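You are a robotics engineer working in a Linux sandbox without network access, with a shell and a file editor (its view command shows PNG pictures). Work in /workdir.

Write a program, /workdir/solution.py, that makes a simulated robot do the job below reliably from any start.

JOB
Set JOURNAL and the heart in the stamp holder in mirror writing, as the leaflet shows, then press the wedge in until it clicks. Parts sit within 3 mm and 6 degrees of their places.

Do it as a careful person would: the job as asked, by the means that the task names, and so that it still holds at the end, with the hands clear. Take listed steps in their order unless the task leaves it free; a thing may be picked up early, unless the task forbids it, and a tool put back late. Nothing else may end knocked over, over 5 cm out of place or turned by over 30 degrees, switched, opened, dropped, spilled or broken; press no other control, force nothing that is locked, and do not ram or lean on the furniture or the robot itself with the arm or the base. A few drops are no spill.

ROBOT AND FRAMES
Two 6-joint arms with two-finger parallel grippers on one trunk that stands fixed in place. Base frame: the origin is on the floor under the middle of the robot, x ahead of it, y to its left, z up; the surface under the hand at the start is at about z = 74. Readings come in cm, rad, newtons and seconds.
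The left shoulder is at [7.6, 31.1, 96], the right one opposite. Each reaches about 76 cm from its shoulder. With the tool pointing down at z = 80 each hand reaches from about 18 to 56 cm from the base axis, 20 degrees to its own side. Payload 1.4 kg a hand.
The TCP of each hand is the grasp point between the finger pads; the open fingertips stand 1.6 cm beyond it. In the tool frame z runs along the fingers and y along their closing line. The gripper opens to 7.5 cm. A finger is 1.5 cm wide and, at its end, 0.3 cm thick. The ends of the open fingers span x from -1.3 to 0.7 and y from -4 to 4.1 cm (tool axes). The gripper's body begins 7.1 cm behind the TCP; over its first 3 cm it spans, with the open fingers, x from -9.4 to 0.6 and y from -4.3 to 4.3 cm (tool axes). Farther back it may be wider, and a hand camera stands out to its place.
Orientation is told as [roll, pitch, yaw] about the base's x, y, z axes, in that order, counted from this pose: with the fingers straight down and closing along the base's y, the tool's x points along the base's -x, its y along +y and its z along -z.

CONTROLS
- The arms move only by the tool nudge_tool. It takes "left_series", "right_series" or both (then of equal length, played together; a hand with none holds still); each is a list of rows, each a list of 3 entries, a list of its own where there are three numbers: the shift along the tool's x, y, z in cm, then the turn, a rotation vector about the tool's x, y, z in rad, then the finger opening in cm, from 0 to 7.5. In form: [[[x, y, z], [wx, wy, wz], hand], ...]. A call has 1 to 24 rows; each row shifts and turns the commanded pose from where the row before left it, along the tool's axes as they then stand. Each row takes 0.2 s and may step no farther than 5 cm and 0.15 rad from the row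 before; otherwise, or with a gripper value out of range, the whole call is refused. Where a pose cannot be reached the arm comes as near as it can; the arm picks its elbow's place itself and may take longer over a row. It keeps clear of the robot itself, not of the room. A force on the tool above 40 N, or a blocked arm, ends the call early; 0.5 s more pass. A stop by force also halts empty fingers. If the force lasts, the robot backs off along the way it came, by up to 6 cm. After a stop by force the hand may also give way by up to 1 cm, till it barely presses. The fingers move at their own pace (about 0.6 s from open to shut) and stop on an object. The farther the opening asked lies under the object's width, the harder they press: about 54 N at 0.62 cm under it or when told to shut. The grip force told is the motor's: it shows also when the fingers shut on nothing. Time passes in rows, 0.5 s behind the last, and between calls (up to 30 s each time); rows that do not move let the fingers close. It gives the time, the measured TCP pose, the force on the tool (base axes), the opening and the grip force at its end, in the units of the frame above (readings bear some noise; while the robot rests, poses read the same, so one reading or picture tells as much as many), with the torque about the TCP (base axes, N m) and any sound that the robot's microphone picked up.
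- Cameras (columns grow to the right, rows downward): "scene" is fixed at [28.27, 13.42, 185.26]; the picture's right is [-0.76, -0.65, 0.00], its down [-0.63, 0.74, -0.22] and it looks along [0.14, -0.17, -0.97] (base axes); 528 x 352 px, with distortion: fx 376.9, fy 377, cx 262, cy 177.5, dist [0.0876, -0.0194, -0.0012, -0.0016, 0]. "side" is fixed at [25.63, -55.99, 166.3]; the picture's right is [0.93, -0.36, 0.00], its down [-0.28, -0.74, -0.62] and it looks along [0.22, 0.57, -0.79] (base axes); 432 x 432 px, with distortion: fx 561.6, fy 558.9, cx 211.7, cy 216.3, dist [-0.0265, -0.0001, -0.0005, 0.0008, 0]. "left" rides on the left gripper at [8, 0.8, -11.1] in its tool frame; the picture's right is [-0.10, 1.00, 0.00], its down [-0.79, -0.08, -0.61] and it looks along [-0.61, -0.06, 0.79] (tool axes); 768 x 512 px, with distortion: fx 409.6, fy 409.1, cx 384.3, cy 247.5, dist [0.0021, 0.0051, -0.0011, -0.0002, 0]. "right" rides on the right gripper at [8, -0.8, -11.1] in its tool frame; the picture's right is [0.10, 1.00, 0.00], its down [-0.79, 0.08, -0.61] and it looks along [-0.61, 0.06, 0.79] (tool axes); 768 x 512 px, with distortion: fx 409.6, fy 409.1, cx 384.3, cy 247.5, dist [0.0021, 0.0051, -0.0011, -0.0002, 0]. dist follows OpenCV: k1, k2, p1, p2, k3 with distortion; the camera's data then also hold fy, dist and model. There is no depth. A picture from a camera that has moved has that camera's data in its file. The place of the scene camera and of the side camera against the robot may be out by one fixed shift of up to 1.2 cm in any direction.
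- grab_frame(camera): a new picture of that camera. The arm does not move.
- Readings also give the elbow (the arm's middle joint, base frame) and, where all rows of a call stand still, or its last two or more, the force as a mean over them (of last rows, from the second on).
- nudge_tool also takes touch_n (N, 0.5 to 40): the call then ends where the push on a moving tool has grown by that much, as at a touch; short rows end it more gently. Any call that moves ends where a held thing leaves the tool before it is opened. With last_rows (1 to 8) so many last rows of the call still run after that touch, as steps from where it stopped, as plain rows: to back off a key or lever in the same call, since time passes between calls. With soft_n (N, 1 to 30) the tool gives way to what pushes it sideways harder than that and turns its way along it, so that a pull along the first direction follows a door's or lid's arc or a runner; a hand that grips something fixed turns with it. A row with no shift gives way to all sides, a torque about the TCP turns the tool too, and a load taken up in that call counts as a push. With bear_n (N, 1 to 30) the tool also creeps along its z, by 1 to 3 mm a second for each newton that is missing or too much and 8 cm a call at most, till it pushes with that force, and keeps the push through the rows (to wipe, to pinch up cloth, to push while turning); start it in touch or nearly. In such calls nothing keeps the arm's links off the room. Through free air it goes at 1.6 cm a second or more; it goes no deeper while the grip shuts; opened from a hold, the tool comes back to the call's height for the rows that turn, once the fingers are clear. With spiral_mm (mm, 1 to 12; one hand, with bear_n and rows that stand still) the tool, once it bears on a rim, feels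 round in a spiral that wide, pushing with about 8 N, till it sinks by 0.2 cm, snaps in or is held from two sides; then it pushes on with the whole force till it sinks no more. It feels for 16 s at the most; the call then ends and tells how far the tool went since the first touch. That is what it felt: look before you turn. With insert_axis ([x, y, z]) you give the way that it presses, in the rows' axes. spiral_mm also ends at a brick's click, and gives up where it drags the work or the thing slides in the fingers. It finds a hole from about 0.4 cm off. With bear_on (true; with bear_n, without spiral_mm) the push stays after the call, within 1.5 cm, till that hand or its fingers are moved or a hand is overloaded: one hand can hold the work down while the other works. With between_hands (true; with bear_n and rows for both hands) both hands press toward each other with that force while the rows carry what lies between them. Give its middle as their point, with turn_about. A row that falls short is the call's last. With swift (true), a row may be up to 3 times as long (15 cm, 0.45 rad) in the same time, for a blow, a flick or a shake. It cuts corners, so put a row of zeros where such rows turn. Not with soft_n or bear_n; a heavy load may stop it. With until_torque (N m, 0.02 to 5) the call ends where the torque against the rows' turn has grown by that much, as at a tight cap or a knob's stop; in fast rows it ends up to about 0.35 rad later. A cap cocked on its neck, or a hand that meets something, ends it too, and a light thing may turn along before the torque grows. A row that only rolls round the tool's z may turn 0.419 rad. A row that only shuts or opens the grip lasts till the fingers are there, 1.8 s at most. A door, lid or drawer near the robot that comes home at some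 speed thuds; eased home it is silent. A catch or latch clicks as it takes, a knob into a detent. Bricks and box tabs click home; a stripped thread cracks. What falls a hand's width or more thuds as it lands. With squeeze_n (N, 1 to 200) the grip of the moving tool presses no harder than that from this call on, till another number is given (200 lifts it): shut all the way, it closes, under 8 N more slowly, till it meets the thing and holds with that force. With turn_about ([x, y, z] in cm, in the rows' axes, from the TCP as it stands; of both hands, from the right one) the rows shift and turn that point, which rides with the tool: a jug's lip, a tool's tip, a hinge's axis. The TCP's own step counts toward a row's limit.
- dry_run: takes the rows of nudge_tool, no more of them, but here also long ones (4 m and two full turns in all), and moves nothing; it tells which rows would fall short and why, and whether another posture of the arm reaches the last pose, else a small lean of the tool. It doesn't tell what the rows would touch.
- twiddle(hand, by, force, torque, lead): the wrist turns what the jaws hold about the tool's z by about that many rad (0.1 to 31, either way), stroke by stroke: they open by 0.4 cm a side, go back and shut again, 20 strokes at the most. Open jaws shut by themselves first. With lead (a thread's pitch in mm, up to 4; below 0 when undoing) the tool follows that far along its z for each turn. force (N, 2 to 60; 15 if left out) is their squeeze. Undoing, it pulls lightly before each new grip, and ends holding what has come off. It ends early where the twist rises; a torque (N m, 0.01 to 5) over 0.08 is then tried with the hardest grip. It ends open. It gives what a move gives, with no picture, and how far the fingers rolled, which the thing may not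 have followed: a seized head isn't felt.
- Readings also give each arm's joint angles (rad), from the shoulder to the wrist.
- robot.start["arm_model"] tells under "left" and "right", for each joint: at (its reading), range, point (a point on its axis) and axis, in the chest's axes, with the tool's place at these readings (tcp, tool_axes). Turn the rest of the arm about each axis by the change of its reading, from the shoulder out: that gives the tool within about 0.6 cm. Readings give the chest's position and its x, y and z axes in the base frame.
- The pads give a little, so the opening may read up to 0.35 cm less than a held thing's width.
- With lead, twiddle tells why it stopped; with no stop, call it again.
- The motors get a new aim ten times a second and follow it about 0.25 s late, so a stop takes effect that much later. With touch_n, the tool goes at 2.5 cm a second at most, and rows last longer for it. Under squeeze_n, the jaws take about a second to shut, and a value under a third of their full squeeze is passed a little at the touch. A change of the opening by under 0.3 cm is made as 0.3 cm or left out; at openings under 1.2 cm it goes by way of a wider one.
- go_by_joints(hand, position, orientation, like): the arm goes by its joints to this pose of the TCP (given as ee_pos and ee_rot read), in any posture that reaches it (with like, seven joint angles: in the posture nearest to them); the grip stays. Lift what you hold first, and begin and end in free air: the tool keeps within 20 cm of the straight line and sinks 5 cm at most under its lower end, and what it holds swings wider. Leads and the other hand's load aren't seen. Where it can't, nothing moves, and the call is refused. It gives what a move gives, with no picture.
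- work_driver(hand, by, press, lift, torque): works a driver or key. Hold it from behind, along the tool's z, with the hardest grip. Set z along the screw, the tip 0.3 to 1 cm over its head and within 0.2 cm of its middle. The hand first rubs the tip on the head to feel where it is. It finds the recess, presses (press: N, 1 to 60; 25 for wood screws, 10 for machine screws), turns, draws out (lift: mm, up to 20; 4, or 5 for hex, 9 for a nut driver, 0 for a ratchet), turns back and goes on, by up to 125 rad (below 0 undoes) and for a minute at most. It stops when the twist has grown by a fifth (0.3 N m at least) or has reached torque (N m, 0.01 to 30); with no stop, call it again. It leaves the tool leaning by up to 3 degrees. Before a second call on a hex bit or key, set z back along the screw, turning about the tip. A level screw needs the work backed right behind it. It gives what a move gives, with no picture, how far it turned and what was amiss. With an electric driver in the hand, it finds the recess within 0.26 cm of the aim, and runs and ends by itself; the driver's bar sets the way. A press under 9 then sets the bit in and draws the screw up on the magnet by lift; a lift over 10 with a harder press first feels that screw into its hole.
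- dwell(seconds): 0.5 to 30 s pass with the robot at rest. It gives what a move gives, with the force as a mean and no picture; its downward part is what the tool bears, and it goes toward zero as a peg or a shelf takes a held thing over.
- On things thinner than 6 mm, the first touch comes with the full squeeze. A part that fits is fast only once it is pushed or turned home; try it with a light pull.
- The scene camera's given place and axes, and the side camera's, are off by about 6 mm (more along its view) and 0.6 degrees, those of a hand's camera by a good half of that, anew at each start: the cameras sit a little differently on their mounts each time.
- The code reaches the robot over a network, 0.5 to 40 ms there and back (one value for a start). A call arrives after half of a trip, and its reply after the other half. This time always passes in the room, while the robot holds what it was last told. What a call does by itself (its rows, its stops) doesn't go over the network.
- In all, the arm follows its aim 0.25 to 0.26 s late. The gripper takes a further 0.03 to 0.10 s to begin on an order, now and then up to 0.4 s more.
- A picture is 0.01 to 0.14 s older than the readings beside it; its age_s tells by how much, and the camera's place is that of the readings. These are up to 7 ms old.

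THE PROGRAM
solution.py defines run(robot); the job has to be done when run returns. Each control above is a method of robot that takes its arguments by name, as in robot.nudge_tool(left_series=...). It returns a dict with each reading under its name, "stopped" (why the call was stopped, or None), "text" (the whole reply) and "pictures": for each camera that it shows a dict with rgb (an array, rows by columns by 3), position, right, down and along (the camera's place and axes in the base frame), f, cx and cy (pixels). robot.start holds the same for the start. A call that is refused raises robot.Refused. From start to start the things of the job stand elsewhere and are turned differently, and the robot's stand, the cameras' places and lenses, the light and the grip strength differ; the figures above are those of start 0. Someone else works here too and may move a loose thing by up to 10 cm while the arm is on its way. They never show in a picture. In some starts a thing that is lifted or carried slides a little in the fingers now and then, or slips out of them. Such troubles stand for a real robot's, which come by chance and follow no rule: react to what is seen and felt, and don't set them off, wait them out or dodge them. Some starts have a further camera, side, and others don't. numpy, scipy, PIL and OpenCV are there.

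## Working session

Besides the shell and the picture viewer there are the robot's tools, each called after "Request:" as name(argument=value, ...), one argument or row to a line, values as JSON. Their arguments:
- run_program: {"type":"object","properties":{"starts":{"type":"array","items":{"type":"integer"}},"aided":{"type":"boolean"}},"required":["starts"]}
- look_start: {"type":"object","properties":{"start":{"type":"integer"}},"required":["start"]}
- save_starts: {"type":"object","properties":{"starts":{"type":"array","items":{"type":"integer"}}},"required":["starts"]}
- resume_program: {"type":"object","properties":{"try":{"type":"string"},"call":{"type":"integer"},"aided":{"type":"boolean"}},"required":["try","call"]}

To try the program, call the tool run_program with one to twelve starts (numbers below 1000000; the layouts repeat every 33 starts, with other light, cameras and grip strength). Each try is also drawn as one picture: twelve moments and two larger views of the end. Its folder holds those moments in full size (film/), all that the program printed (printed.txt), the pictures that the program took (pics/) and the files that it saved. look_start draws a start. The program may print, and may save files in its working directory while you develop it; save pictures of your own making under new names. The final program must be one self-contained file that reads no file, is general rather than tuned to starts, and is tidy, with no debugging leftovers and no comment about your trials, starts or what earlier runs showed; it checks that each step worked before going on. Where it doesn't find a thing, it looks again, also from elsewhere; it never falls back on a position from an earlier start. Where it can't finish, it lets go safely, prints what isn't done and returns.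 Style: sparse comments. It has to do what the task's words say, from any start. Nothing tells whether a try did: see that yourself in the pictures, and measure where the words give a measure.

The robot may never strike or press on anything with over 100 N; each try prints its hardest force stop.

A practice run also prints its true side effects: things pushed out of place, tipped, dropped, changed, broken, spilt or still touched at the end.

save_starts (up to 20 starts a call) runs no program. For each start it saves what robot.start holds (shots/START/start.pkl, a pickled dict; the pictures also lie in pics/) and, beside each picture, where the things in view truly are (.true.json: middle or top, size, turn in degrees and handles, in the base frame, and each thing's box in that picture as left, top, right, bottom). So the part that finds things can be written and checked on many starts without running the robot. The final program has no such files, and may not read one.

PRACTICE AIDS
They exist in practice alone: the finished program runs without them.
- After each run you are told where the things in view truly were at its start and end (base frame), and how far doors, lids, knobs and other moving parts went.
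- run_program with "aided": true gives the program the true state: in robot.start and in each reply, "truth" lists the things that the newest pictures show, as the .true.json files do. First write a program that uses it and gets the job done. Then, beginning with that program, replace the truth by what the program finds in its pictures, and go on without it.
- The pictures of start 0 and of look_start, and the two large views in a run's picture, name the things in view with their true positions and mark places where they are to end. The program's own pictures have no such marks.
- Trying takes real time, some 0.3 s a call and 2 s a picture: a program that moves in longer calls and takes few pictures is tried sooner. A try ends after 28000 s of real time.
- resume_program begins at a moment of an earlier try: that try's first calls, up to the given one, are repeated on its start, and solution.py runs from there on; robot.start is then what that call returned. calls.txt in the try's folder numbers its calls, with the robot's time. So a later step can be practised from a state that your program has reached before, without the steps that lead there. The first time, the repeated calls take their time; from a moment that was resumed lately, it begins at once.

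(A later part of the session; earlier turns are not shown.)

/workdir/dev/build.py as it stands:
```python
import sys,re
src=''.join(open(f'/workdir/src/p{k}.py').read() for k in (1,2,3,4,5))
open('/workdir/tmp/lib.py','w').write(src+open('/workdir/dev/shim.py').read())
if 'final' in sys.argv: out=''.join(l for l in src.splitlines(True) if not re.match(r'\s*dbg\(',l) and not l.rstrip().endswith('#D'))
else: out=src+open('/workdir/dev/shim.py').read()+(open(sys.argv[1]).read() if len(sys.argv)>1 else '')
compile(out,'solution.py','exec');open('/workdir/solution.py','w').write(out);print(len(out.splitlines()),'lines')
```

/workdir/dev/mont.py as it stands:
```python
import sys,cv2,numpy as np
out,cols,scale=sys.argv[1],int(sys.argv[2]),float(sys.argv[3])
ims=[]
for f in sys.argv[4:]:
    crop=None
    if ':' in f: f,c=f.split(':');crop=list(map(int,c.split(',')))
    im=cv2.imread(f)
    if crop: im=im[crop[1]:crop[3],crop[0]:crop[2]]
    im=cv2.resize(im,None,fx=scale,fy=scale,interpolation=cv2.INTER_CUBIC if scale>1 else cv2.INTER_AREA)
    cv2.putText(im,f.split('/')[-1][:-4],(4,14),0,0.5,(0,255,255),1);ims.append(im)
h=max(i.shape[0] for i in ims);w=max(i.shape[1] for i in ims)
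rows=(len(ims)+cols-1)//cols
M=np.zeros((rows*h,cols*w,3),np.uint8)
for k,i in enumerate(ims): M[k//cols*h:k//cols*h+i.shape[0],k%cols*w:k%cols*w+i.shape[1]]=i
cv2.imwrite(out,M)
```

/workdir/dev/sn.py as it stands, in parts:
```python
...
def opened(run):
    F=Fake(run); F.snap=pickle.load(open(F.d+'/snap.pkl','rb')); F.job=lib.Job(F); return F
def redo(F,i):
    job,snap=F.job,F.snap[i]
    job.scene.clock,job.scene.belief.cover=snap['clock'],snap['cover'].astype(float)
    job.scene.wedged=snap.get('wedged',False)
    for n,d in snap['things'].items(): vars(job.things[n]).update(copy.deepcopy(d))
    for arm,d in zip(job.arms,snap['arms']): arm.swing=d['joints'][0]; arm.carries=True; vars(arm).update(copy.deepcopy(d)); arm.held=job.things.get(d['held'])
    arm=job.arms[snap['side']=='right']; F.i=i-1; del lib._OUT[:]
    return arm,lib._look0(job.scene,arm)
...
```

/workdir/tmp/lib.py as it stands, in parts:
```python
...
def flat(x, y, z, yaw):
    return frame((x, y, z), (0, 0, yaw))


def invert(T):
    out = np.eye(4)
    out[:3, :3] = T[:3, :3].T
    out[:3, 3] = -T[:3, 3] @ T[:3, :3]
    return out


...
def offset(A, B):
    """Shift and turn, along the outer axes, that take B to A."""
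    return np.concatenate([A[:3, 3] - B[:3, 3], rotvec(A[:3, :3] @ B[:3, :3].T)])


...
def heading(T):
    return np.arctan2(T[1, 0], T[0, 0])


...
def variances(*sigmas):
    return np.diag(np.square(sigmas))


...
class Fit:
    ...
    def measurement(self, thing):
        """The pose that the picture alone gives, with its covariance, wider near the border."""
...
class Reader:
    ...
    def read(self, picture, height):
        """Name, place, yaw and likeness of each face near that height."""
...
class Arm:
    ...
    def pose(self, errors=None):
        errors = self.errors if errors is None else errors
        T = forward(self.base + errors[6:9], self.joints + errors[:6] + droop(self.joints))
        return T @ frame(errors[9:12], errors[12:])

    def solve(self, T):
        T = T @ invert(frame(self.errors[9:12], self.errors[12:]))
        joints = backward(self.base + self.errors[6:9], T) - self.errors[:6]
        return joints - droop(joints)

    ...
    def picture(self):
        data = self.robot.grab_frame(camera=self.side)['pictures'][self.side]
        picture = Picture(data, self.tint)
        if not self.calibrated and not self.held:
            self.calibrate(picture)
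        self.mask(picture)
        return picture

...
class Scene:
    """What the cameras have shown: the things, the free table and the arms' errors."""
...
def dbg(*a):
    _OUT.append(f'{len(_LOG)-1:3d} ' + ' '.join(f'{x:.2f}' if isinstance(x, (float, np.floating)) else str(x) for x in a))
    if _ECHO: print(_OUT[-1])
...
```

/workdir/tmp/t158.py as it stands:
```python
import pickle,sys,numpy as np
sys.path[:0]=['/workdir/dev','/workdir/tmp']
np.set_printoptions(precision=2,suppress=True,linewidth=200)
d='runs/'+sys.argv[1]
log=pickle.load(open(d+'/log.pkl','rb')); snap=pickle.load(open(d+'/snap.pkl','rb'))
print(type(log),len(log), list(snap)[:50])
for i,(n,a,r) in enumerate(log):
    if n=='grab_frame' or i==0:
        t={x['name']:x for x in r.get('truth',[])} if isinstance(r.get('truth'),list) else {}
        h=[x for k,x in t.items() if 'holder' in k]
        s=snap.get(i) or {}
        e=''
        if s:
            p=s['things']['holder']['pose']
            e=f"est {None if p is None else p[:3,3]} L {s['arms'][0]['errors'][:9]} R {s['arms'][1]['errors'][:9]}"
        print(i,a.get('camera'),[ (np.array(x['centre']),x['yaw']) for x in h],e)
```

```bash
cd /workdir && grep -v -e like runs/046_start171/dbg.txt | cut -c1-150 | sed -n '8,125p'; python tmp/t158.py 046_start171 | cut -c1-220 | sed -n '8,42p'
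```

```text
  9    holder 0.61 168 ends 12 28 True 39.58 38.46
  9  look left N0.7 O0.7 E0.7  w [ 0.  0. -0.]
 12    holder 0.83 329 ends 41 42 True 69.47 78.52
 12    wedge 2.54 [ 56.27 -35.19  74.62]
 12  look right ho0.8 he0.9 R0.9 T0.7 U0.9 S0.8 we0.8  w [ 0.    0.01 -0.  ]
 14    wedge 2.55 [ 56.1  -34.66  74.6 ]
 14  look right he0.9 T0.8 S0.9 U0.9 we0.9  w [-0.05  0.01  0.01]
 17    wedge 2.68 [ 56.02 -34.46  74.39]
 17  look right R0.9 he0.8 U0.9 S0.8 T0.6 we0.9  w [ 0.01  0.   -0.02]
 17 PICK holder right [57.6  -4.5  73.98] 1.07 tilt 0.60 span 3.64 at [-0.65  0.    2.22]
 19    holder 0.64 281 ends 23 23 True 76.07 77.78
 19  look right ho0.6  w [-0.02  0.01 -0.02]
 24  at grip [ 0.  -0.1  0. ]
 25  shut 3.54 [-0.05 -0.06 -0.1 ]
 26   hand holder 0.43 276 [-0.16 -0.01  0.02  0.   -0.01 -0.  ]
 26  look right   w [0. 0. 0.]
 26 PUT holder [35. -2. 74.] 0.79
 28   hand holder 0.42 276 [ 0.01 -0.   -0.02  0.    0.   -0.  ]
 28  look right   w [0. 0. 0.]
 29   down [-0.18 -0.02 -0.05]
 33    holder 0.57 290 ends 27 27 True 75.04 75.35
 33  look right ho0.6  w [-0.  0. -0.]
 33 PICK holder left [34.84 -2.01 74.  ] 0.79 tilt 0.00 span 3.64 at [-0.1   0.    2.45]
 37    holder 0.61 312 ends 9 29 True 46.98 50.74
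 37    holder 0.37 349 ends 16 51 True 48.73 64.49
 37  look left   w [0. 0. 0.]
 37 find holder [34.84 -2.01]
 41    holder 0.73 304 ends 18 23 True 73.63 77.20
 41    SURPRISE [('holder', 43)]
 41  look right ho0.7  w [ 0. -0. -0.]
 41 PICK holder left [35.44 -3.06 74.  ] 0.78 tilt 0.00 span 3.64 at [-0.1   0.    2.45]
 45    holder 0.67 349 ends 19 51 True 49.01 67.10
 45    holder 0.67 349 ends 19 51 True 62.06 67.07
 45  look left   w [0. 0. 0.]
 45 find holder [35.44 -3.07]
 49    holder 0.78 299 ends 18 22 True 76.79 74.82
 49  look right ho0.8  w [ 0.   -0.   -0.01]
 49 PICK holder left [35.65 -3.44 74.  ] 0.78 tilt 0.00 span 3.64 at [-0.1   0.    2.45]
 53    holder 0.63 349 ends 21 51 True 49.69 70.60
 53    holder 0.60 339 ends 17 51 True 68.18 65.66
 53  look left   w [0. 0. 0.]
 53 find holder [35.65 -3.45]
 57    holder 0.79 302 ends 15 24 True 75.30 73.91
 57    SURPRISE [('holder', 36)]
 57  look right ho0.8 O0.6  w [-0.   -0.01 -0.  ]
 57 PICK holder left [37.73 -3.4  74.  ] 0.77 tilt 0.00 span 3.64 at [-0.1   0.    2.45]
 60    holder 0.62 266 ends 8 23 True 66.86 75.82
 60    holder 0.63 266 ends 8 23 True 65.58 75.19
 60  look left   w [0. 0. 0.]
 60 find holder [37.73 -3.4 ]
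 64    holder 0.79 287 ends 17 26 True 71.47 64.28
 64  look right ho0.8 O0.7  w [-0.02  0.01 -0.04]
 64 PICK holder left [37.59 -3.44 73.99] 0.76 tilt 0.00 span 3.64 at [-0.1   0.    2.45]
 68    holder 0.65 275 ends 12 23 True 67.17 75.55
 68    SURPRISE [('holder', 74)]
 68  look left ho0.7  w [-0.    0.   -0.02]
 72  at grip [ 0.1  -0.13 -0.17]
 73  shut 3.57 [ 0.03  0.01 -0.17]
 74   hand holder 0.41 254 [ 0.11 -0.01 -0.36  0.    0.    0.01]
 74  look left   w [0. 0. 0.]
 74 PUT holder [30.5  2.  74. ] -1.57
 77   hand holder 0.49 243 [ 0.45  0.02 -0.37  0.    0.01 -0.01]
 77  look left   w [0. 0. 0.]
 79   down [-0.21  0.63  1.15]
 83    holder 0.80 232 ends 14 23 True 61.94 74.28
 83    SURPRISE [('holder', 108)]
 83    SURPRISE [('holder', 42)]
 83  look left ho0.8  w [0. 0. 0.]
 83 find holder [30.16  3.72]
 85    holder 0.54 273 ends 21 23 True 59.08 76.87
 85    SURPRISE [('holder', 31)]
 85  look left ho0.5  w [-0.   -0.    0.01]
 85 PICK J left [46.36  5.86 74.4 ] -1.72 tilt 0.00 span 1.80 at [-0.6   0.    3.19]
 87    holder 0.78 219 ends 27 28 True 54.59 52.42
 87  look left ho0.8 O0.8 N0.8 J0.7  w [ 0.   -0.01  0.02]
 90  at grip [-0.08  0.03  0.07]
 91  shut 1.71 [-0.19  0.13  0.11]
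 92   hand J 0.41 22 [-0.1  -0.   -0.06  0.   -0.01 -0.  ]
 92    holder 0.67 123 ends 8 8 True 49.65 44.09
 92  look left ho0.7 O0.9 N1.0 E0.9  w [ 0.02 -0.03  0.  ]
 94   hand J 0.59 22 [-0.03 -0.   -0.01  0.   -0.01 -0.  ]
 94    holder 0.79 197 ends 25 26 True 62.90 66.67
 94  look left ho0.8  w [-0.01  0.    0.01]
 94 INSERT J [-1.04  0.27  4.83] 0.06
 96   lower 2.85 [ 0.03 -0.02 -0.05] [3.4, -4.8, 0.1]
 97   hand J 0.50 22 [-0.01 -0.   -0.    0.   -0.01 -0.  ]
 97    holder 0.84 140 ends 0 0 True 61.70 61.54
 97  look left ho0.8  w [0.   0.03 0.01]
 97   hover [0.1  0.31 2.82]
 99   ready [0.02 0.04 2.63]
100   lower 1.60 [-0.06 -0.09  0.  ] [-1.8, 2.5, 0.9]
101   slid [ 0.2  -0.08  1.64] [-3.2, 5.6, 1.1]
102   lower 1.00 [ 0.07 -0.04  0.34] [1.2, -1.0, 2.3]
106    holder 0.62 261 ends 11 11 True 76.58 77.53
106  look left ho0.6  w [ 0. -0.  0.]
106 find J [29.09 -6.16]
109    holder 0.64 334 ends 45 45 True 38.21 80.37
109    SURPRISE [('holder', 144)]
109    SURPRISE [('holder', 48)]
109  look right ho0.6  w [0. 0. 0.]
111    holder 0.67 211 ends 22 22 True 67.82 65.09
111  look right ho0.7 O0.6 J@6.29,-0.12 w [-0.  0.  0.]
111 PICK O left [42.51 11.76 74.4 ] -1.74 tilt 0.00 span 1.80 at [-0.34  0.    3.19]
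114    holder 0.82 103 ends 28 28 True 24.87 42.50
114  look left ho0.8 O0.9 E0.8 N0.9  w [-0.03 -0.03 -0.  ]
114 PICK O left [41.17  7.11 74.4 ] -1.78 tilt 0.00 span 1.80 at [-0.34  0.    3.19]
116    holder 0.78 167 ends 27 28 True 49.97 47.89
116  look left ho0.8 O0.9  w [0.   0.03 0.01]
119  at grip [ 0.04 -0.   -0.07]
120  shut 1.71 [ 0.05  0.02 -0.16]
121   hand O 0.55 33 [-0.1  -0.02 -0.08  0.    0.01 -0.  ]
121    holder 0.74 159 ends 28 28 True 51.42 48.94
121  look left ho0.7 N0.9 E0.9  w [0.   0.02 0.01]
123   hand O 0.67 33 [ 0.06 -0.02  0.01  0.    0.02 -0.  ]
123    holder 0.84 166 ends 29 29 True 65.73 56.88
123  look left ho0.8  w [-0.  0. -0.]
123 INSERT O [-2.79  0.03  4.77] 0.06
125   lower 2.85 [-0.06 -0.07 -0.  ] [-1.9, 1.7, 0.3]
14 right [(array([62.4, -7.7, 75. ]), 57.0)] est [56.96 -5.06 73.98] L [ 0.    0.02  0.02  0.1  -0.03 -0.02  2.09 -0.22  0.88] R [ 0.05 -0.    0.01  0.03 -0.01 -0.08 -2.17  0.23 -0.16]
17 right [(array([62.4, -7.7, 75. ]), 57.0)] est [57.61 -4.54 73.98] L [-0.    0.02  0.02  0.1  -0.03  0.01  2.57 -0.24  0.92] R [ 0.06  0.01 -0.01  0.02 -0.03 -0.03 -2.67  0.24 -0.01]
19 right [(array([62.4, -7.7, 75. ]), 57.0)] est [57.6  -4.5  73.98] L [-0.    0.02  0.02  0.1  -0.03  0.01  2.59 -0.24  0.92] R [ 0.07  0.01 -0.    0.02 -0.03 -0.02 -2.68  0.24  0.25]
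26 right [(array([62.6, -7.8, 75.1]), 57.0)] est [57.73 -4.35 73.97] L [-0.01  0.02  0.02  0.1  -0.03  0.01  2.69 -0.24  0.93] R [ 0.07  0.01  0.    0.01 -0.04 -0.02 -2.79  0.24  0.22]
28 right [(array([39.6, -4.4, 76.9]), 41.0)] est [57.73 -4.35 73.97] L [-0.01  0.02  0.02  0.1  -0.03  0.01  2.69 -0.24  0.93] R [ 0.07  0.01  0.    0.01 -0.04 -0.02 -2.79  0.24  0.22]
33 right [(array([40.1, -4.2, 75. ]), 41.0)] est [34.79 -2.03 74.  ] L [-0.01  0.02  0.02  0.1  -0.03  0.01  2.69 -0.24  0.93] R [ 0.07  0.01  0.    0.01 -0.04 -0.02 -2.79  0.24  0.22]
37 left [(array([40.1, -4.2, 75. ]), 41.0)] est [34.84 -2.01 74.  ] L [-0.01  0.02  0.02  0.1  -0.03  0.01  2.71 -0.25  0.93] R [ 0.07  0.01  0.    0.01 -0.04 -0.02 -2.81  0.25  0.3 ]
41 right [(array([40.1, -4.2, 75. ]), 41.0)] est [34.84 -2.01 74.  ] L [-0.01  0.02  0.02  0.1  -0.03  0.01  2.71 -0.25  0.93] R [ 0.07  0.01  0.    0.01 -0.04 -0.02 -2.81  0.25  0.3 ]
45 left [(array([40.1, -4.2, 75. ]), 41.0)] est [35.44 -3.06 74.  ] L [-0.01  0.02  0.02  0.1  -0.03  0.02  2.73 -0.25  0.93] R [ 0.07  0.01  0.01  0.03 -0.08 -0.01 -2.83  0.25  0.37]
49 right [(array([40.1, -4.2, 75. ]), 41.0)] est [35.44 -3.06 74.  ] L [-0.01  0.02  0.02  0.1  -0.03  0.02  2.73 -0.25  0.93] R [ 0.07  0.01  0.01  0.03 -0.08 -0.01 -2.83  0.25  0.37]
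53 left [(array([40.1, -4.2, 75. ]), 41.0)] est [35.65 -3.44 74.  ] L [-0.01  0.02  0.02  0.1  -0.03  0.02  2.74 -0.25  0.94] R [ 0.07  0.01  0.01  0.03 -0.1  -0.01 -2.84  0.25  0.35]
57 right [(array([40.1, -4.2, 75. ]), 41.0)] est [35.65 -3.44 74.  ] L [-0.01  0.02  0.02  0.1  -0.03  0.02  2.74 -0.25  0.94] R [ 0.07  0.01  0.01  0.03 -0.1  -0.01 -2.84  0.25  0.35]
60 left [(array([40.1, -4.2, 75. ]), 41.0)] est [37.73 -3.4  74.  ] L [-0.03  0.03  0.02  0.09 -0.03 -0.03  2.01 -0.56  1.03] R [ 0.07  0.01 -0.    0.03 -0.13  0.01 -1.49  0.59  0.41]
64 right [(array([40.1, -4.2, 75. ]), 41.0)] est [37.73 -3.4  74.  ] L [-0.03  0.03  0.02  0.09 -0.03 -0.03  2.01 -0.56  1.03] R [ 0.07  0.01 -0.    0.03 -0.13  0.01 -1.49  0.59  0.41]
68 left [(array([40.1, -4.2, 75. ]), 41.0)] est [37.59 -3.44 73.99] L [-0.03  0.03  0.01  0.09 -0.03 -0.03  2.01 -0.59  1.02] R [ 0.08  0.01 -0.    0.02 -0.15  0.02 -1.71  0.65  0.4 ]
74 left [(array([39.4, -3.5, 75.3]), 41.0)] est [38.71 -2.63 73.99] L [-0.03  0.02  0.01  0.1   0.01 -0.03  1.97 -0.69  1.8 ] R [ 0.08  0.01 -0.    0.02 -0.15  0.02 -1.64  0.76  0.4 ]
77 left [(array([31.3,  1.4, 76.4]), -93.0)] est [38.71 -2.63 73.99] L [-0.03  0.02  0.01  0.1   0.01 -0.03  1.97 -0.69  1.8 ] R [ 0.08  0.01 -0.    0.02 -0.15  0.02 -1.64  0.76  0.4 ]
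83 left [(array([31.7,  1.1, 75. ]), -93.0)] est [30.29  2.7  74.  ] L [-0.03  0.02  0.01  0.1   0.01 -0.03  1.97 -0.69  1.8 ] R [ 0.08  0.01 -0.    0.02 -0.15  0.02 -1.64  0.76  0.4 ]
85 left [(array([31.7,  1.1, 75. ]), -93.0)] est [30.16  3.72 74.  ] L [-0.03  0.02  0.01  0.1   0.01 -0.03  1.97 -0.69  1.8 ] R [ 0.08  0.01 -0.    0.02 -0.15  0.02 -1.64  0.76  0.4 ]
87 left [(array([31.7,  1.1, 75. ]), -93.0)] est [31.14  0.68 74.  ] L [-0.03  0.01 -0.01  0.03 -0.05 -0.03  1.97 -0.68  0.69] R [ 0.08  0.01 -0.    0.02 -0.15  0.02 -1.65  0.75  0.4 ]
92 left [(array([31.7,  1.1, 75. ]), -93.0)] est [29.32 -1.79 74.01] L [-0.04  0.02  0.    0.01 -0.03 -0.05  0.01 -0.38  0.96] R [ 0.08  0.01  0.    0.02 -0.15  0.02 -1.58  0.55  0.4 ]
94 left [(array([31.7,  1.1, 75. ]), -93.0)] est [29.54 -1.42 74.01] L [-0.04  0.04  0.01 -0.03 -0.03 -0.03 -0.53 -0.38  2.11] R [ 0.07  0.01  0.    0.02 -0.15  0.02 -1.47  0.6   0.41]
97 left [(array([31.7,  1.1, 75. ]), -93.0)] est [29.45  0.07 74.02] L [-0.03  0.04 -0.01 -0.01 -0.03  0.01 -0.98 -0.44  1.62] R [ 0.07  0.01 -0.    0.02 -0.15  0.02 -1.44  0.71  0.41]
106 left [(array([31.6,  0.5, 75. ]), -92.0)] est [29.3   0.28 74.02] L [-0.02  0.03  0.01 -0.02 -0.03  0.03 -1.08 -0.57  1.55] R [ 0.07  0.01 -0.    0.03 -0.15  0.03 -1.5   0.85  0.41]
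109 right [(array([31.6,  0.5, 75. ]), -92.0)] est [29.36  0.25 74.02] L [-0.02  0.03  0.01 -0.02 -0.03  0.03 -1.12 -0.55  1.52] R [ 0.07  0.01 -0.    0.03 -0.15  0.03 -1.5   0.84  0.41]
111 right [(array([31.6,  0.5, 75. ]), -92.0)] est [29.38  0.11 74.02] L [-0.02  0.03  0.01 -0.02 -0.03  0.03 -1.12 -0.55  1.52] R [ 0.07  0.01 -0.    0.03 -0.15  0.03 -1.5   0.84  0.41]
114 left [(array([31.6,  0.5, 75. ]), -92.0)] est [30.2   2.46 74.02] L [-0.02  0.03  0.01 -0.02 -0.03  0.03 -1.12 -0.54  1.52] R [ 0.07  0.01 -0.01 -0.   -0.12  0.03 -1.51  0.82 -0.02]
116 left [(array([31.6,  0.5, 75. ]), -92.0)] est [29.35 -0.81 74.02] L [-0.02  0.03  0.01 -0.02 -0.02  0.05 -1.23 -0.61  1.42] R [ 0.07  0.01 -0.01 -0.   -0.12  0.03 -1.53  0.88 -0.02]
121 left [(array([31.6,  0.5, 75. ]), -92.0)] est [29.34 -0.69 74.03] L [-0.02  0.03  0.01 -0.02 -0.02  0.05 -1.24 -0.63  1.45] R [ 0.06  0.01 -0.01 -0.   -0.12  0.03 -1.54  0.9  -0.02]
123 left [(array([31.6,  0.5, 75. ]), -92.0)] est [29.35 -0.65 74.03] L [-0.02  0.03  0.01 -0.02 -0.02  0.05 -1.32 -0.62  1.2 ] R [ 0.06  0.01 -0.01 -0.   -0.12  0.03 -1.52  0.9  -0.02]
126 left [(array([31.6,  0.5, 75. ]), -92.0)] est [29.31 -0.38 74.03] L [-0.02  0.03  0.   -0.02 -0.02  0.05 -1.37 -0.62  1.19] R [ 0.06  0.01 -0.01 -0.   -0.12  0.03 -1.51  0.9  -0.02]
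136 left [(array([31.6,  0. , 75. ]), -92.0)] est [29.3  -0.38 74.03] L [-0.02  0.03  0.   -0.02 -0.02  0.05 -1.36 -0.61  1.2 ] R [ 0.06  0.01 -0.01 -0.   -0.12  0.03 -1.51  0.9  -0.02]
139 right [(array([31.6,  0. , 75. ]), -92.0)] est [29.31 -0.4  74.03] L [-0.02  0.02  0.   -0.02 -0.02  0.05 -1.37 -0.61  1.17] R [ 0.06  0.01 -0.01 -0.   -0.12  0.03 -1.51  0.9  -0.02]
141 right [(array([31.6,  0. , 75. ]), -92.0)] est [30.36  0.97 74.03] L [-0.02  0.02  0.   -0.02 -0.02  0.05 -1.37 -0.61  1.17] R [ 0.06  0.01 -0.01 -0.   -0.12  0.03 -1.51  0.9  -0.02]
143 right [(array([31.6,  0. , 75. ]), -92.0)] est [29.5   1.93 74.03] L [-0.02  0.02  0.   -0.02 -0.02  0.05 -1.37 -0.61  1.17] R [ 0.06  0.01 -0.   -0.   -0.09  0.03 -1.51  0.9  -0.29]
```

```bash
cd /workdir && grep -v -e like runs/046_start171/dbg.txt | cut -c1-150 | sed -n '1,13p'; python tmp/t158.py 046_start171 | cut -c1-220 | sed -n '2,9p'; python dev/sn.py 1 2 046_start171:5 046_start171:7 046_start171:9 046_start171:12 046_start171:37 046_start171:41
```

```text
  3 marks [(array([ 59., -39.]), 2), (array([ 65., -39.]), 5), (array([ 58., -34.]), 5), (array([ 64., -33.]), 4), (array([ 58., -28.]), 5), (array([ 
  5    holder 0.87 119 ends 7 8 True 30.61 54.89
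  5  look left ho0.9 O0.6 N0.9 A0.6 E0.9 J0.7  w [ 0.  0. -0.]
  7    holder 0.55 175 ends 7 20 True 43.21 48.71
  7    holder 0.55 175 ends 7 20 True 25.57 48.64
  7  look left N0.6 A0.6 E0.7 J0.7  w [-0.    0.    0.01]
  9    holder 0.60 168 ends 11 28 True 37.19 38.22
  9    holder 0.61 168 ends 12 28 True 39.58 38.46
  9  look left N0.7 O0.7 E0.7  w [ 0.  0. -0.]
 12    holder 0.83 329 ends 41 42 True 69.47 78.52
 12    wedge 2.54 [ 56.27 -35.19  74.62]
 12  look right ho0.8 he0.9 R0.9 T0.7 U0.9 S0.8 we0.8  w [ 0.    0.01 -0.  ]
 14    wedge 2.55 [ 56.1  -34.66  74.6 ]
0 None [(array([62.4, -7.7, 75. ]), 57.0)] 
3 scene [(array([62.4, -7.7, 75. ]), 57.0)] 
5 left [(array([62.4, -7.7, 75. ]), 57.0)] est None L [0. 0. 0. 0. 0. 0. 0. 0. 0.] R [0. 0. 0. 0. 0. 0. 0. 0. 0.]
7 left [(array([62.4, -7.7, 75. ]), 57.0)] est [54.65 -3.02 73.99] L [ 0.    0.01  0.03  0.11 -0.04  0.    0.01  0.    0.79] R [0. 0. 0. 0. 0. 0. 0. 0. 0.]
9 left [(array([62.4, -7.7, 75. ]), 57.0)] est [54.53 -3.2  73.99] L [ 0.    0.01  0.03  0.11 -0.03  0.03  0.   -0.    0.65] R [0. 0. 0. 0. 0. 0. 0. 0. 0.]
12 right [(array([62.4, -7.7, 75. ]), 57.0)] est [55.   -3.09 73.99] L [ 0.    0.01  0.03  0.1  -0.03  0.01 -0.   -0.    0.68] R [0. 0. 0. 0. 0. 0. 0. 0. 0.]
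14 right [(array([62.4, -7.7, 75. ]), 57.0)] est [56.96 -5.06 73.98] L [ 0.    0.02  0.02  0.1  -0.03 -0.02  2.09 -0.22  0.88] R [ 0.05 -0.    0.01  0.03 -0.01 -0.08 -2.17  0.23 -0.16]
17 right [(array([62.4, -7.7, 75. ]), 57.0)] est [57.61 -4.54 73.98] L [-0.    0.02  0.02  0.1  -0.03  0.01  2.57 -0.24  0.92] R [ 0.06  0.01 -0.01  0.02 -0.03 -0.03 -2.67  0.24 -0.01]
5    holder 0.87 119 ends 7 8 True 30.61 54.89
5  look left ho0.9 O0.6 N0.9 A0.6 E0.9 J0.7  w [ 0.  0. -0.]
7    holder 0.55 175 ends 7 20 True 43.21 48.71
7    holder 0.55 175 ends 7 20 True 25.57 48.64
7  look left N0.6 A0.6 E0.7 J0.7  w [-0.    0.    0.01]
9    holder 0.60 168 ends 11 28 True 37.19 38.22
9    holder 0.61 168 ends 12 28 True 39.58 38.46
9  look left N0.7 O0.7 E0.7  w [ 0.  0. -0.]
12    holder 0.83 329 ends 41 42 True 69.47 78.52
12    wedge 2.54 [ 56.27 -35.19  74.62]
12  look right ho0.8 he0.9 R0.9 T0.7 U0.9 S0.8 we0.8  w [ 0.    0.01 -0.  ]
37    holder 0.61 312 ends 9 29 True 46.98 50.74
37    holder 0.37 349 ends 16 51 True 48.73 64.49
37  look left   w [0. 0. 0.]
41    holder 0.73 304 ends 18 23 True 73.63 77.20
41    SURPRISE [('holder', 45)]
41  look right ho0.7  w [ 0. -0. -0.]
```

View /workdir/tmp/a.png

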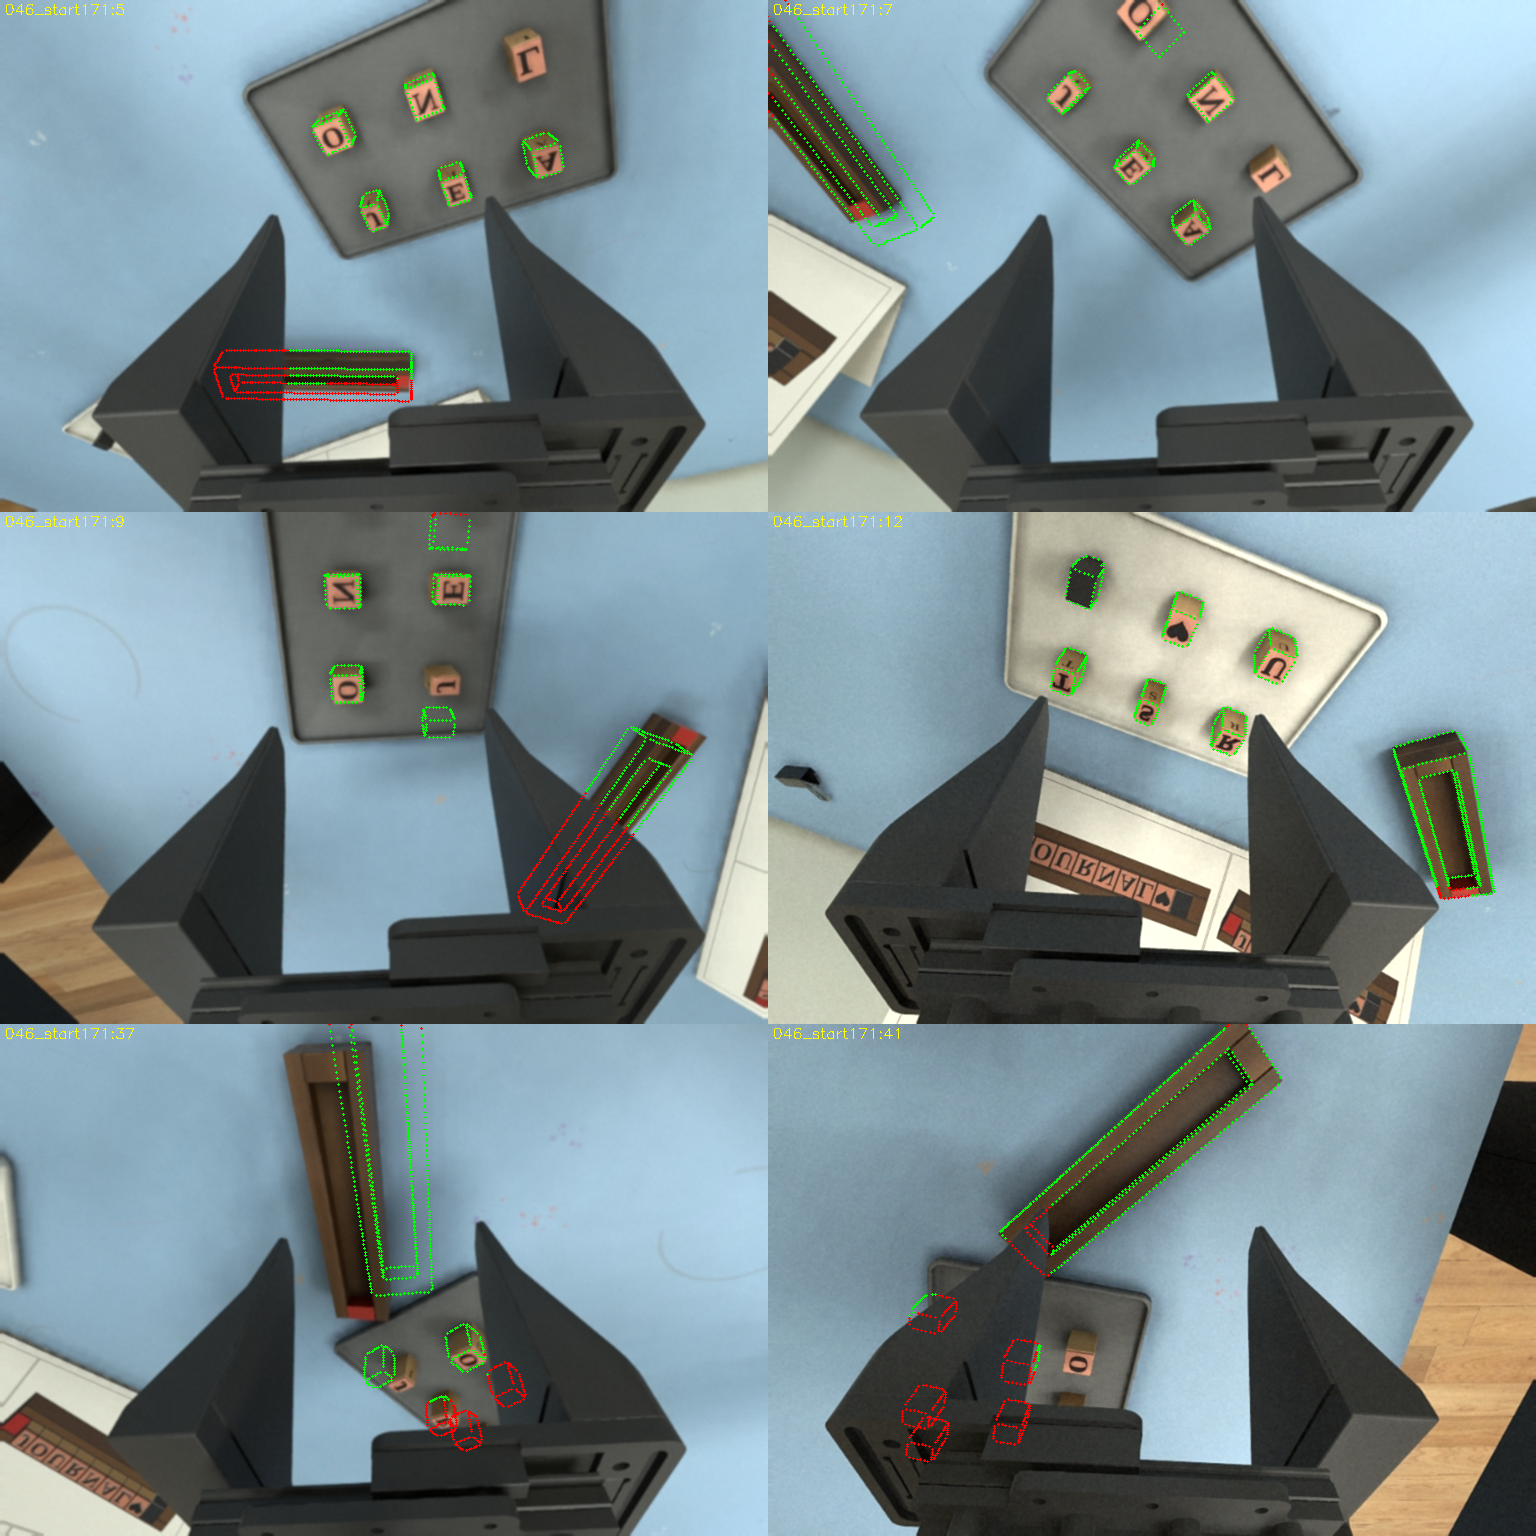

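```bash
cd /workdir && for d in runs/03[3-6]_* runs/04[346]_*; do [ -f $d/dbg.txt ] && echo $(grep -c SURPRISE $d/dbg.txt) $d; done | sort -rn | head -12; cat dev/replay.py | head -60; ls -d runs/*/snap.pkl | cut -c6-8 | uniq -c | tr '\n' ' '; du -sh runs; df -h /workdir | tail -1
```

```text
10 runs/046_start171
2 runs/036_start132
2 runs/035_start120
2 runs/035_start110
1 runs/046_start166
1 runs/035_start121
1 runs/035_start115
1 runs/034_start102
1 runs/033_start89
1 runs/033_start82
0 runs/046_start176
0 runs/046_start175
import sys,os,glob,pickle,numpy as np,cv2
sys.path.insert(0,'/workdir/tmp')
def folder(n):
    return n if os.path.isdir(str(n)) else glob.glob(f'/workdir/runs/{n}*')[0]
def load(n):
    d=folder(n);L=pickle.load(open(d+'/log.pkl','rb'))
    files=[f for f in sorted(glob.glob(d+'/pics/*.png'),key=lambda f:int(os.path.basename(f).split('_')[0])) if not os.path.basename(f).startswith('000')]
    idx=[i for i,e in enumerate(L) if e[0]=='grab_frame']
    return d,L,dict(zip(idx,files))
def rgb(f): return cv2.imread(f)[...,::-1].copy()
class End(BaseException): pass
class Fake:
    Refused=type('Refused',(Exception,),{})
    def __init__(s,n,stop=None):
        s.d,s.L,s.F=load(n);s.i=0;s.stop=stop;s.start=dict(s.L[0][2])
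        s.start['pictures']={k:dict(v,rgb=rgb(f'{s.d}/pics/000_{k}.png')) for k,v in s.start['pictures'].items()}
    def reply(s,i):
        n,k,x=s.L[i];x=dict(x)
        if n=='grab_frame': x['pictures']={c:dict(v,rgb=rgb(s.F[i])) for c,v in x['pictures'].items()}
        return x
    def __getattr__(s,n):
        def f(**k):
            s.i+=1
            if s.i>=len(s.L) or (s.stop and s.i>s.stop) or s.L[s.i][0]!=n or set(k)!=set(s.L[s.i][1]): raise End(s.i)
            return s.reply(s.i)
        return f
def overlay(lib,pic,items,im=None,z=1):
    im=cv2.resize(np.clip(pic.rgb*1.3,0,255).astype(np.uint8)[...,::-1],None,fx=z,fy=z,interpolation=cv2.INTER_CUBIC) if im is None else im
    for th,T in items:
        P,_=lib.sample(lib.apply(T,th.edges),.25);P=P[~lib.hidden(P,pic.pose[:3,3],th,T,-.02)]
        for u,ok in zip((pic.project(P)+.5)*z,pic.shows(P)): cv2.circle(im,tuple(u.astype(int)),1,(0,255,0) if ok else (0,0,255),-1)
    return im
if __name__=='__main__':
    d,L,F=load(sys.argv[1]);cols,sc=sys.argv[2:4];out=[]
    for a in sys.argv[4:]:
        i,_,c=a.partition(':');out.append(F[int(i)]+(':'+c if c else ''))
    os.system(f'python /workdir/dev/mont.py /workdir/tmp/a.png {cols} {sc} '+' '.join(out))
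      1 013       1 014       4 015       8 016      12 017       1 018       1 019       1 020       1 021       8 022      10 023       1 024       1 025       1 026       1 027      10 028       1 029       8 030       1 031       1 032      12 033      12 034      12 035      12 036       1 039       1 040       1 041       1 042       8 043      11 044       1 045      12 046 7.8G	runs
/dev/vda        252G  9.4G   72G  12% /
```

```bash
cd /workdir && python dev/build.py >/dev/null && cat > dev/far.py <<'E'
"""holder sightings in early looks: features and their height/tilt misfit under the run's final arm errors"""
import sys; sys.path[:0]=['/workdir/dev','/workdir/tmp']
from sn import *
import glob,re
rows=[]; got=[]
f0=lib.Scene.find_holder
def fh(s,p,a):
    f=f0(s,p,a); got.append((f,p.pose.copy())); return f
lib.Scene.find_holder=fh
lib.Scene.find_blocks=lambda *a:{}
lib.Scene.find_wedge=lambda *a:None
runs=sorted(glob.glob('/workdir/runs/03[3-6]_*')+glob.glob('/workdir/runs/04[346]_*'))[int(sys.argv[1])::2]
for d in runs:
    txt=open(d+'/dbg.txt').read()
    idx=[int(m) for m in re.findall(r'^ *(\d+)  look \w+ ho',txt,re.M)]
    try: F=opened(d)
    except Exception as e: print('skip',d,e); continue
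    last=F.snap[max(F.snap)]
    for i in idx:
        s=F.snap[i]; h=s['things']['holder']['pose']; a=s['arms'][s['side']=='right']
        if i>20 and h is not None and np.linalg.norm((a['read']@a['mount'])[:3,3]-h[:3,3])<27: continue
        del got[:]
        try: arm,p=redo(F,i)
        except Exception as e: print('err',d,i,e); continue
        f,cam=got[0]
        if not f: continue
        f.picture.pose=cam
        T,noise=f.measurement(F.job.holder)
        e=last['arms'][s['side']=='right']['errors'].copy(); e[9:]=0
        cam2=arm.pose(e)@arm.mount
        T2=cam2@lib.invert(cam)@T
        gap=lib.offset(T2,lib.flat(*T2[:2,3],74,lib.heading(T2)))[2:5]
        C=noise[2:5,2:5]+lib.variances(0.25,0.012,0.012)
        ray=T[:3,3]-cam[:3,3]; r=np.linalg.norm(ray)
        ends=(np.abs(f.along@f.pose[:3,1])>1).sum()
        print(d[14:],i,h is None,*np.round([r,-ray[2]/r,f.count,ends,f.quality,f.aside,gap@np.linalg.solve(C,gap),*gap],3),flush=True)
E
(python dev/far.py 0 > tmp/far0.txt 2>&1 & python dev/far.py 1 > tmp/far1.txt 2>&1; wait); wc -l tmp/far?.txt; cat tmp/far?.txt | sort -k10,10gr | head -40
```

```text
  376 tmp/far0.txt
  355 tmp/far1.txt
  731 total
046_start171 5 True 38.479 0.587 119.0 8.0 0.874 0.102 169.816 2.413 -0.075 -0.154
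046_start168 12 False 35.686 0.664 163.0 20.0 0.81 0.834 26.485 -1.262 0.049 0.107
046_start172 19 False 21.213 0.626 281.0 23.0 0.669 0.117 22.116 -0.229 -0.01 0.065
033_start96 12 False 41.476 0.64 194.0 28.0 0.866 0.068 21.435 -1.303 -0.025 0.004
046_start174 12 True 37.174 0.653 259.0 28.0 0.583 0.368 20.623 0.386 -0.03 -0.071
036_start129 12 False 41.028 0.64 205.0 28.0 0.883 0.063 19.917 -1.244 -0.02 0.014
046_start166 9 False 35.939 0.766 176.0 21.0 0.943 0.07 19.777 -1.183 -0.001 0.031
033_start89 5 True 39.137 0.674 214.0 20.0 0.762 0.573 17.969 -1.908 -0.047 -0.002
036_start124 20 True 23.98 0.937 262.0 23.0 0.695 0.115 17.263 -1.03 0.018 0.022
033_start93 12 False 41.494 0.652 223.0 1.0 0.906 0.089 14.399 -1.124 -0.007 0.004
044_start158 20 True 23.861 0.975 284.0 24.0 0.616 0.144 13.929 -0.204 0.01 -0.051
035_start110 18 False 21.632 0.686 283.0 23.0 0.675 0.104 13.346 -0.194 0.035 0.033
036_start124 114 False 26.646 0.783 232.0 11.0 0.823 0.374 13.198 0.875 -0.012 -0.043
044_start159 12 False 40.62 0.666 177.0 0.0 0.87 0.076 12.919 -1.004 -0.02 0.01
033_start90 12 True 42.768 0.551 310.0 36.0 0.806 0.371 12.303 -1.325 0.003 0.014
034_start101 12 True 38.636 0.66 157.0 28.0 0.828 0.045 11.78 -0.939 -0.011 0.011
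044_start162 12 False 39.286 0.663 339.0 46.0 0.817 0.067 11.665 -0.947 0.014 0.003
044_start162 9 False 47.312 0.58 100.0 13.0 0.86 0.799 11.508 -1.558 0.014 -0.063
043_start101 12 True 38.784 0.659 157.0 28.0 0.822 0.046 11.117 -0.87 -0.013 0.015
036_start90 12 True 42.678 0.552 311.0 36.0 0.814 0.381 11.053 -1.294 0.002 0.009
034_start90 12 True 42.787 0.553 311.0 36.0 0.794 0.378 10.983 -1.262 0.003 0.014
034_start103 9 False 39.509 0.665 183.0 19.0 0.94 0.115 10.93 -0.977 0.009 -0.007
033_start96 52 False 28.262 0.757 284.0 28.0 0.722 0.354 9.866 0.723 0.001 -0.041
034_start102 5 True 38.479 0.668 227.0 28.0 0.846 0.513 9.52 -1.363 0.025 0.009
044_start156 12 True 42.049 0.559 333.0 46.0 0.85 0.44 8.862 -1.251 -0.002 0.008
034_start105 76 False 28.134 0.728 205.0 28.0 0.81 0.274 8.836 0.602 -0.01 -0.036
046_start173 5 True 38.126 0.653 147.0 28.0 0.789 0.344 8.743 -0.718 0.017 -0.033
044_start159 5 True 47.03 0.537 179.0 28.0 0.86 0.64 8.454 -1.565 0.016 0.015
036_start129 14 False 35.704 0.752 243.0 6.0 0.741 0.505 8.447 -1.282 -0.024 0.018
033_start96 14 False 35.527 0.753 253.0 6.0 0.779 0.495 8.399 -1.226 -0.029 0.012
043_start138 5 True 43.055 0.609 199.0 28.0 0.744 0.099 8.382 -0.868 -0.004 0.005
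046_start173 16 False 37.132 0.736 93.0 28.0 0.86 0.082 8.124 -0.85 -0.013 0.006
034_start107 16 False 37.194 0.734 79.0 28.0 0.81 0.081 8.032 -0.872 -0.012 0.006
044_start160 12 True 40.034 0.654 244.0 19.0 0.787 0.066 7.864 -0.806 -0.008 0.002
034_start103 66 False 35.479 0.591 188.0 27.0 0.761 0.074 7.768 0.351 -0.029 -0.028
034_start107 9 False 36.192 0.731 76.0 0.0 1.0 0.105 7.565 -0.027 -0.026 -0.047
034_start100 9 False 35.204 0.771 223.0 28.0 0.87 0.074 7.431 -0.763 0.01 -0.006
046_start167 12 False 37.139 0.685 148.0 28.0 0.838 0.034 7.427 -0.71 -0.007 0.014
036_start130 5 True 40.015 0.614 223.0 21.0 0.888 0.432 7.404 -1.114 -0.005 0.017
036_start94 53 False 29.251 0.707 273.0 27.0 0.762 0.455 7.253 0.832 -0.004 -0.031
```

```bash
cd /workdir && cat > tmp/t3.py <<'E'
import numpy as np
R=np.array([[float(x) for x in l.split()[3:]] for k in (0,1) for l in open(f'tmp/far{k}.txt') if l[0]=='0'])
np.set_printoptions(precision=3,suppress=True,linewidth=200)
for a,b in ((15,24),(24,27),(27,30),(30,33),(33,36),(36,39),(39,43),(43,60)):
    m=(R[:,0]>=a)&(R[:,0]<b); g=R[m]
    print(a,b,m.sum(),'chi',np.median(g[:,6]).round(1),'z mean',g[:,7].mean().round(2),'rms',np.sqrt((g[:,7:]**2).mean(0)))
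E
python tmp/t3.py
```

```text
15 24 69 chi 2.3 z mean -0.25 rms [0.317 0.012 0.017]
24 27 9 chi 0.9 z mean 0.03 rms [0.328 0.007 0.019]
27 30 117 chi 0.7 z mean 0.01 rms [0.235 0.009 0.013]
30 33 110 chi 1.0 z mean -0.05 rms [0.265 0.013 0.013]
33 36 119 chi 1.2 z mean -0.25 rms [0.486 0.016 0.016]
36 39 124 chi 1.3 z mean -0.28 rms [0.496 0.014 0.019]
39 43 117 chi 1.7 z mean -0.44 rms [0.594 0.013 0.011]
43 60 66 chi 0.9 z mean -0.44 rms [0.629 0.013 0.014]
```

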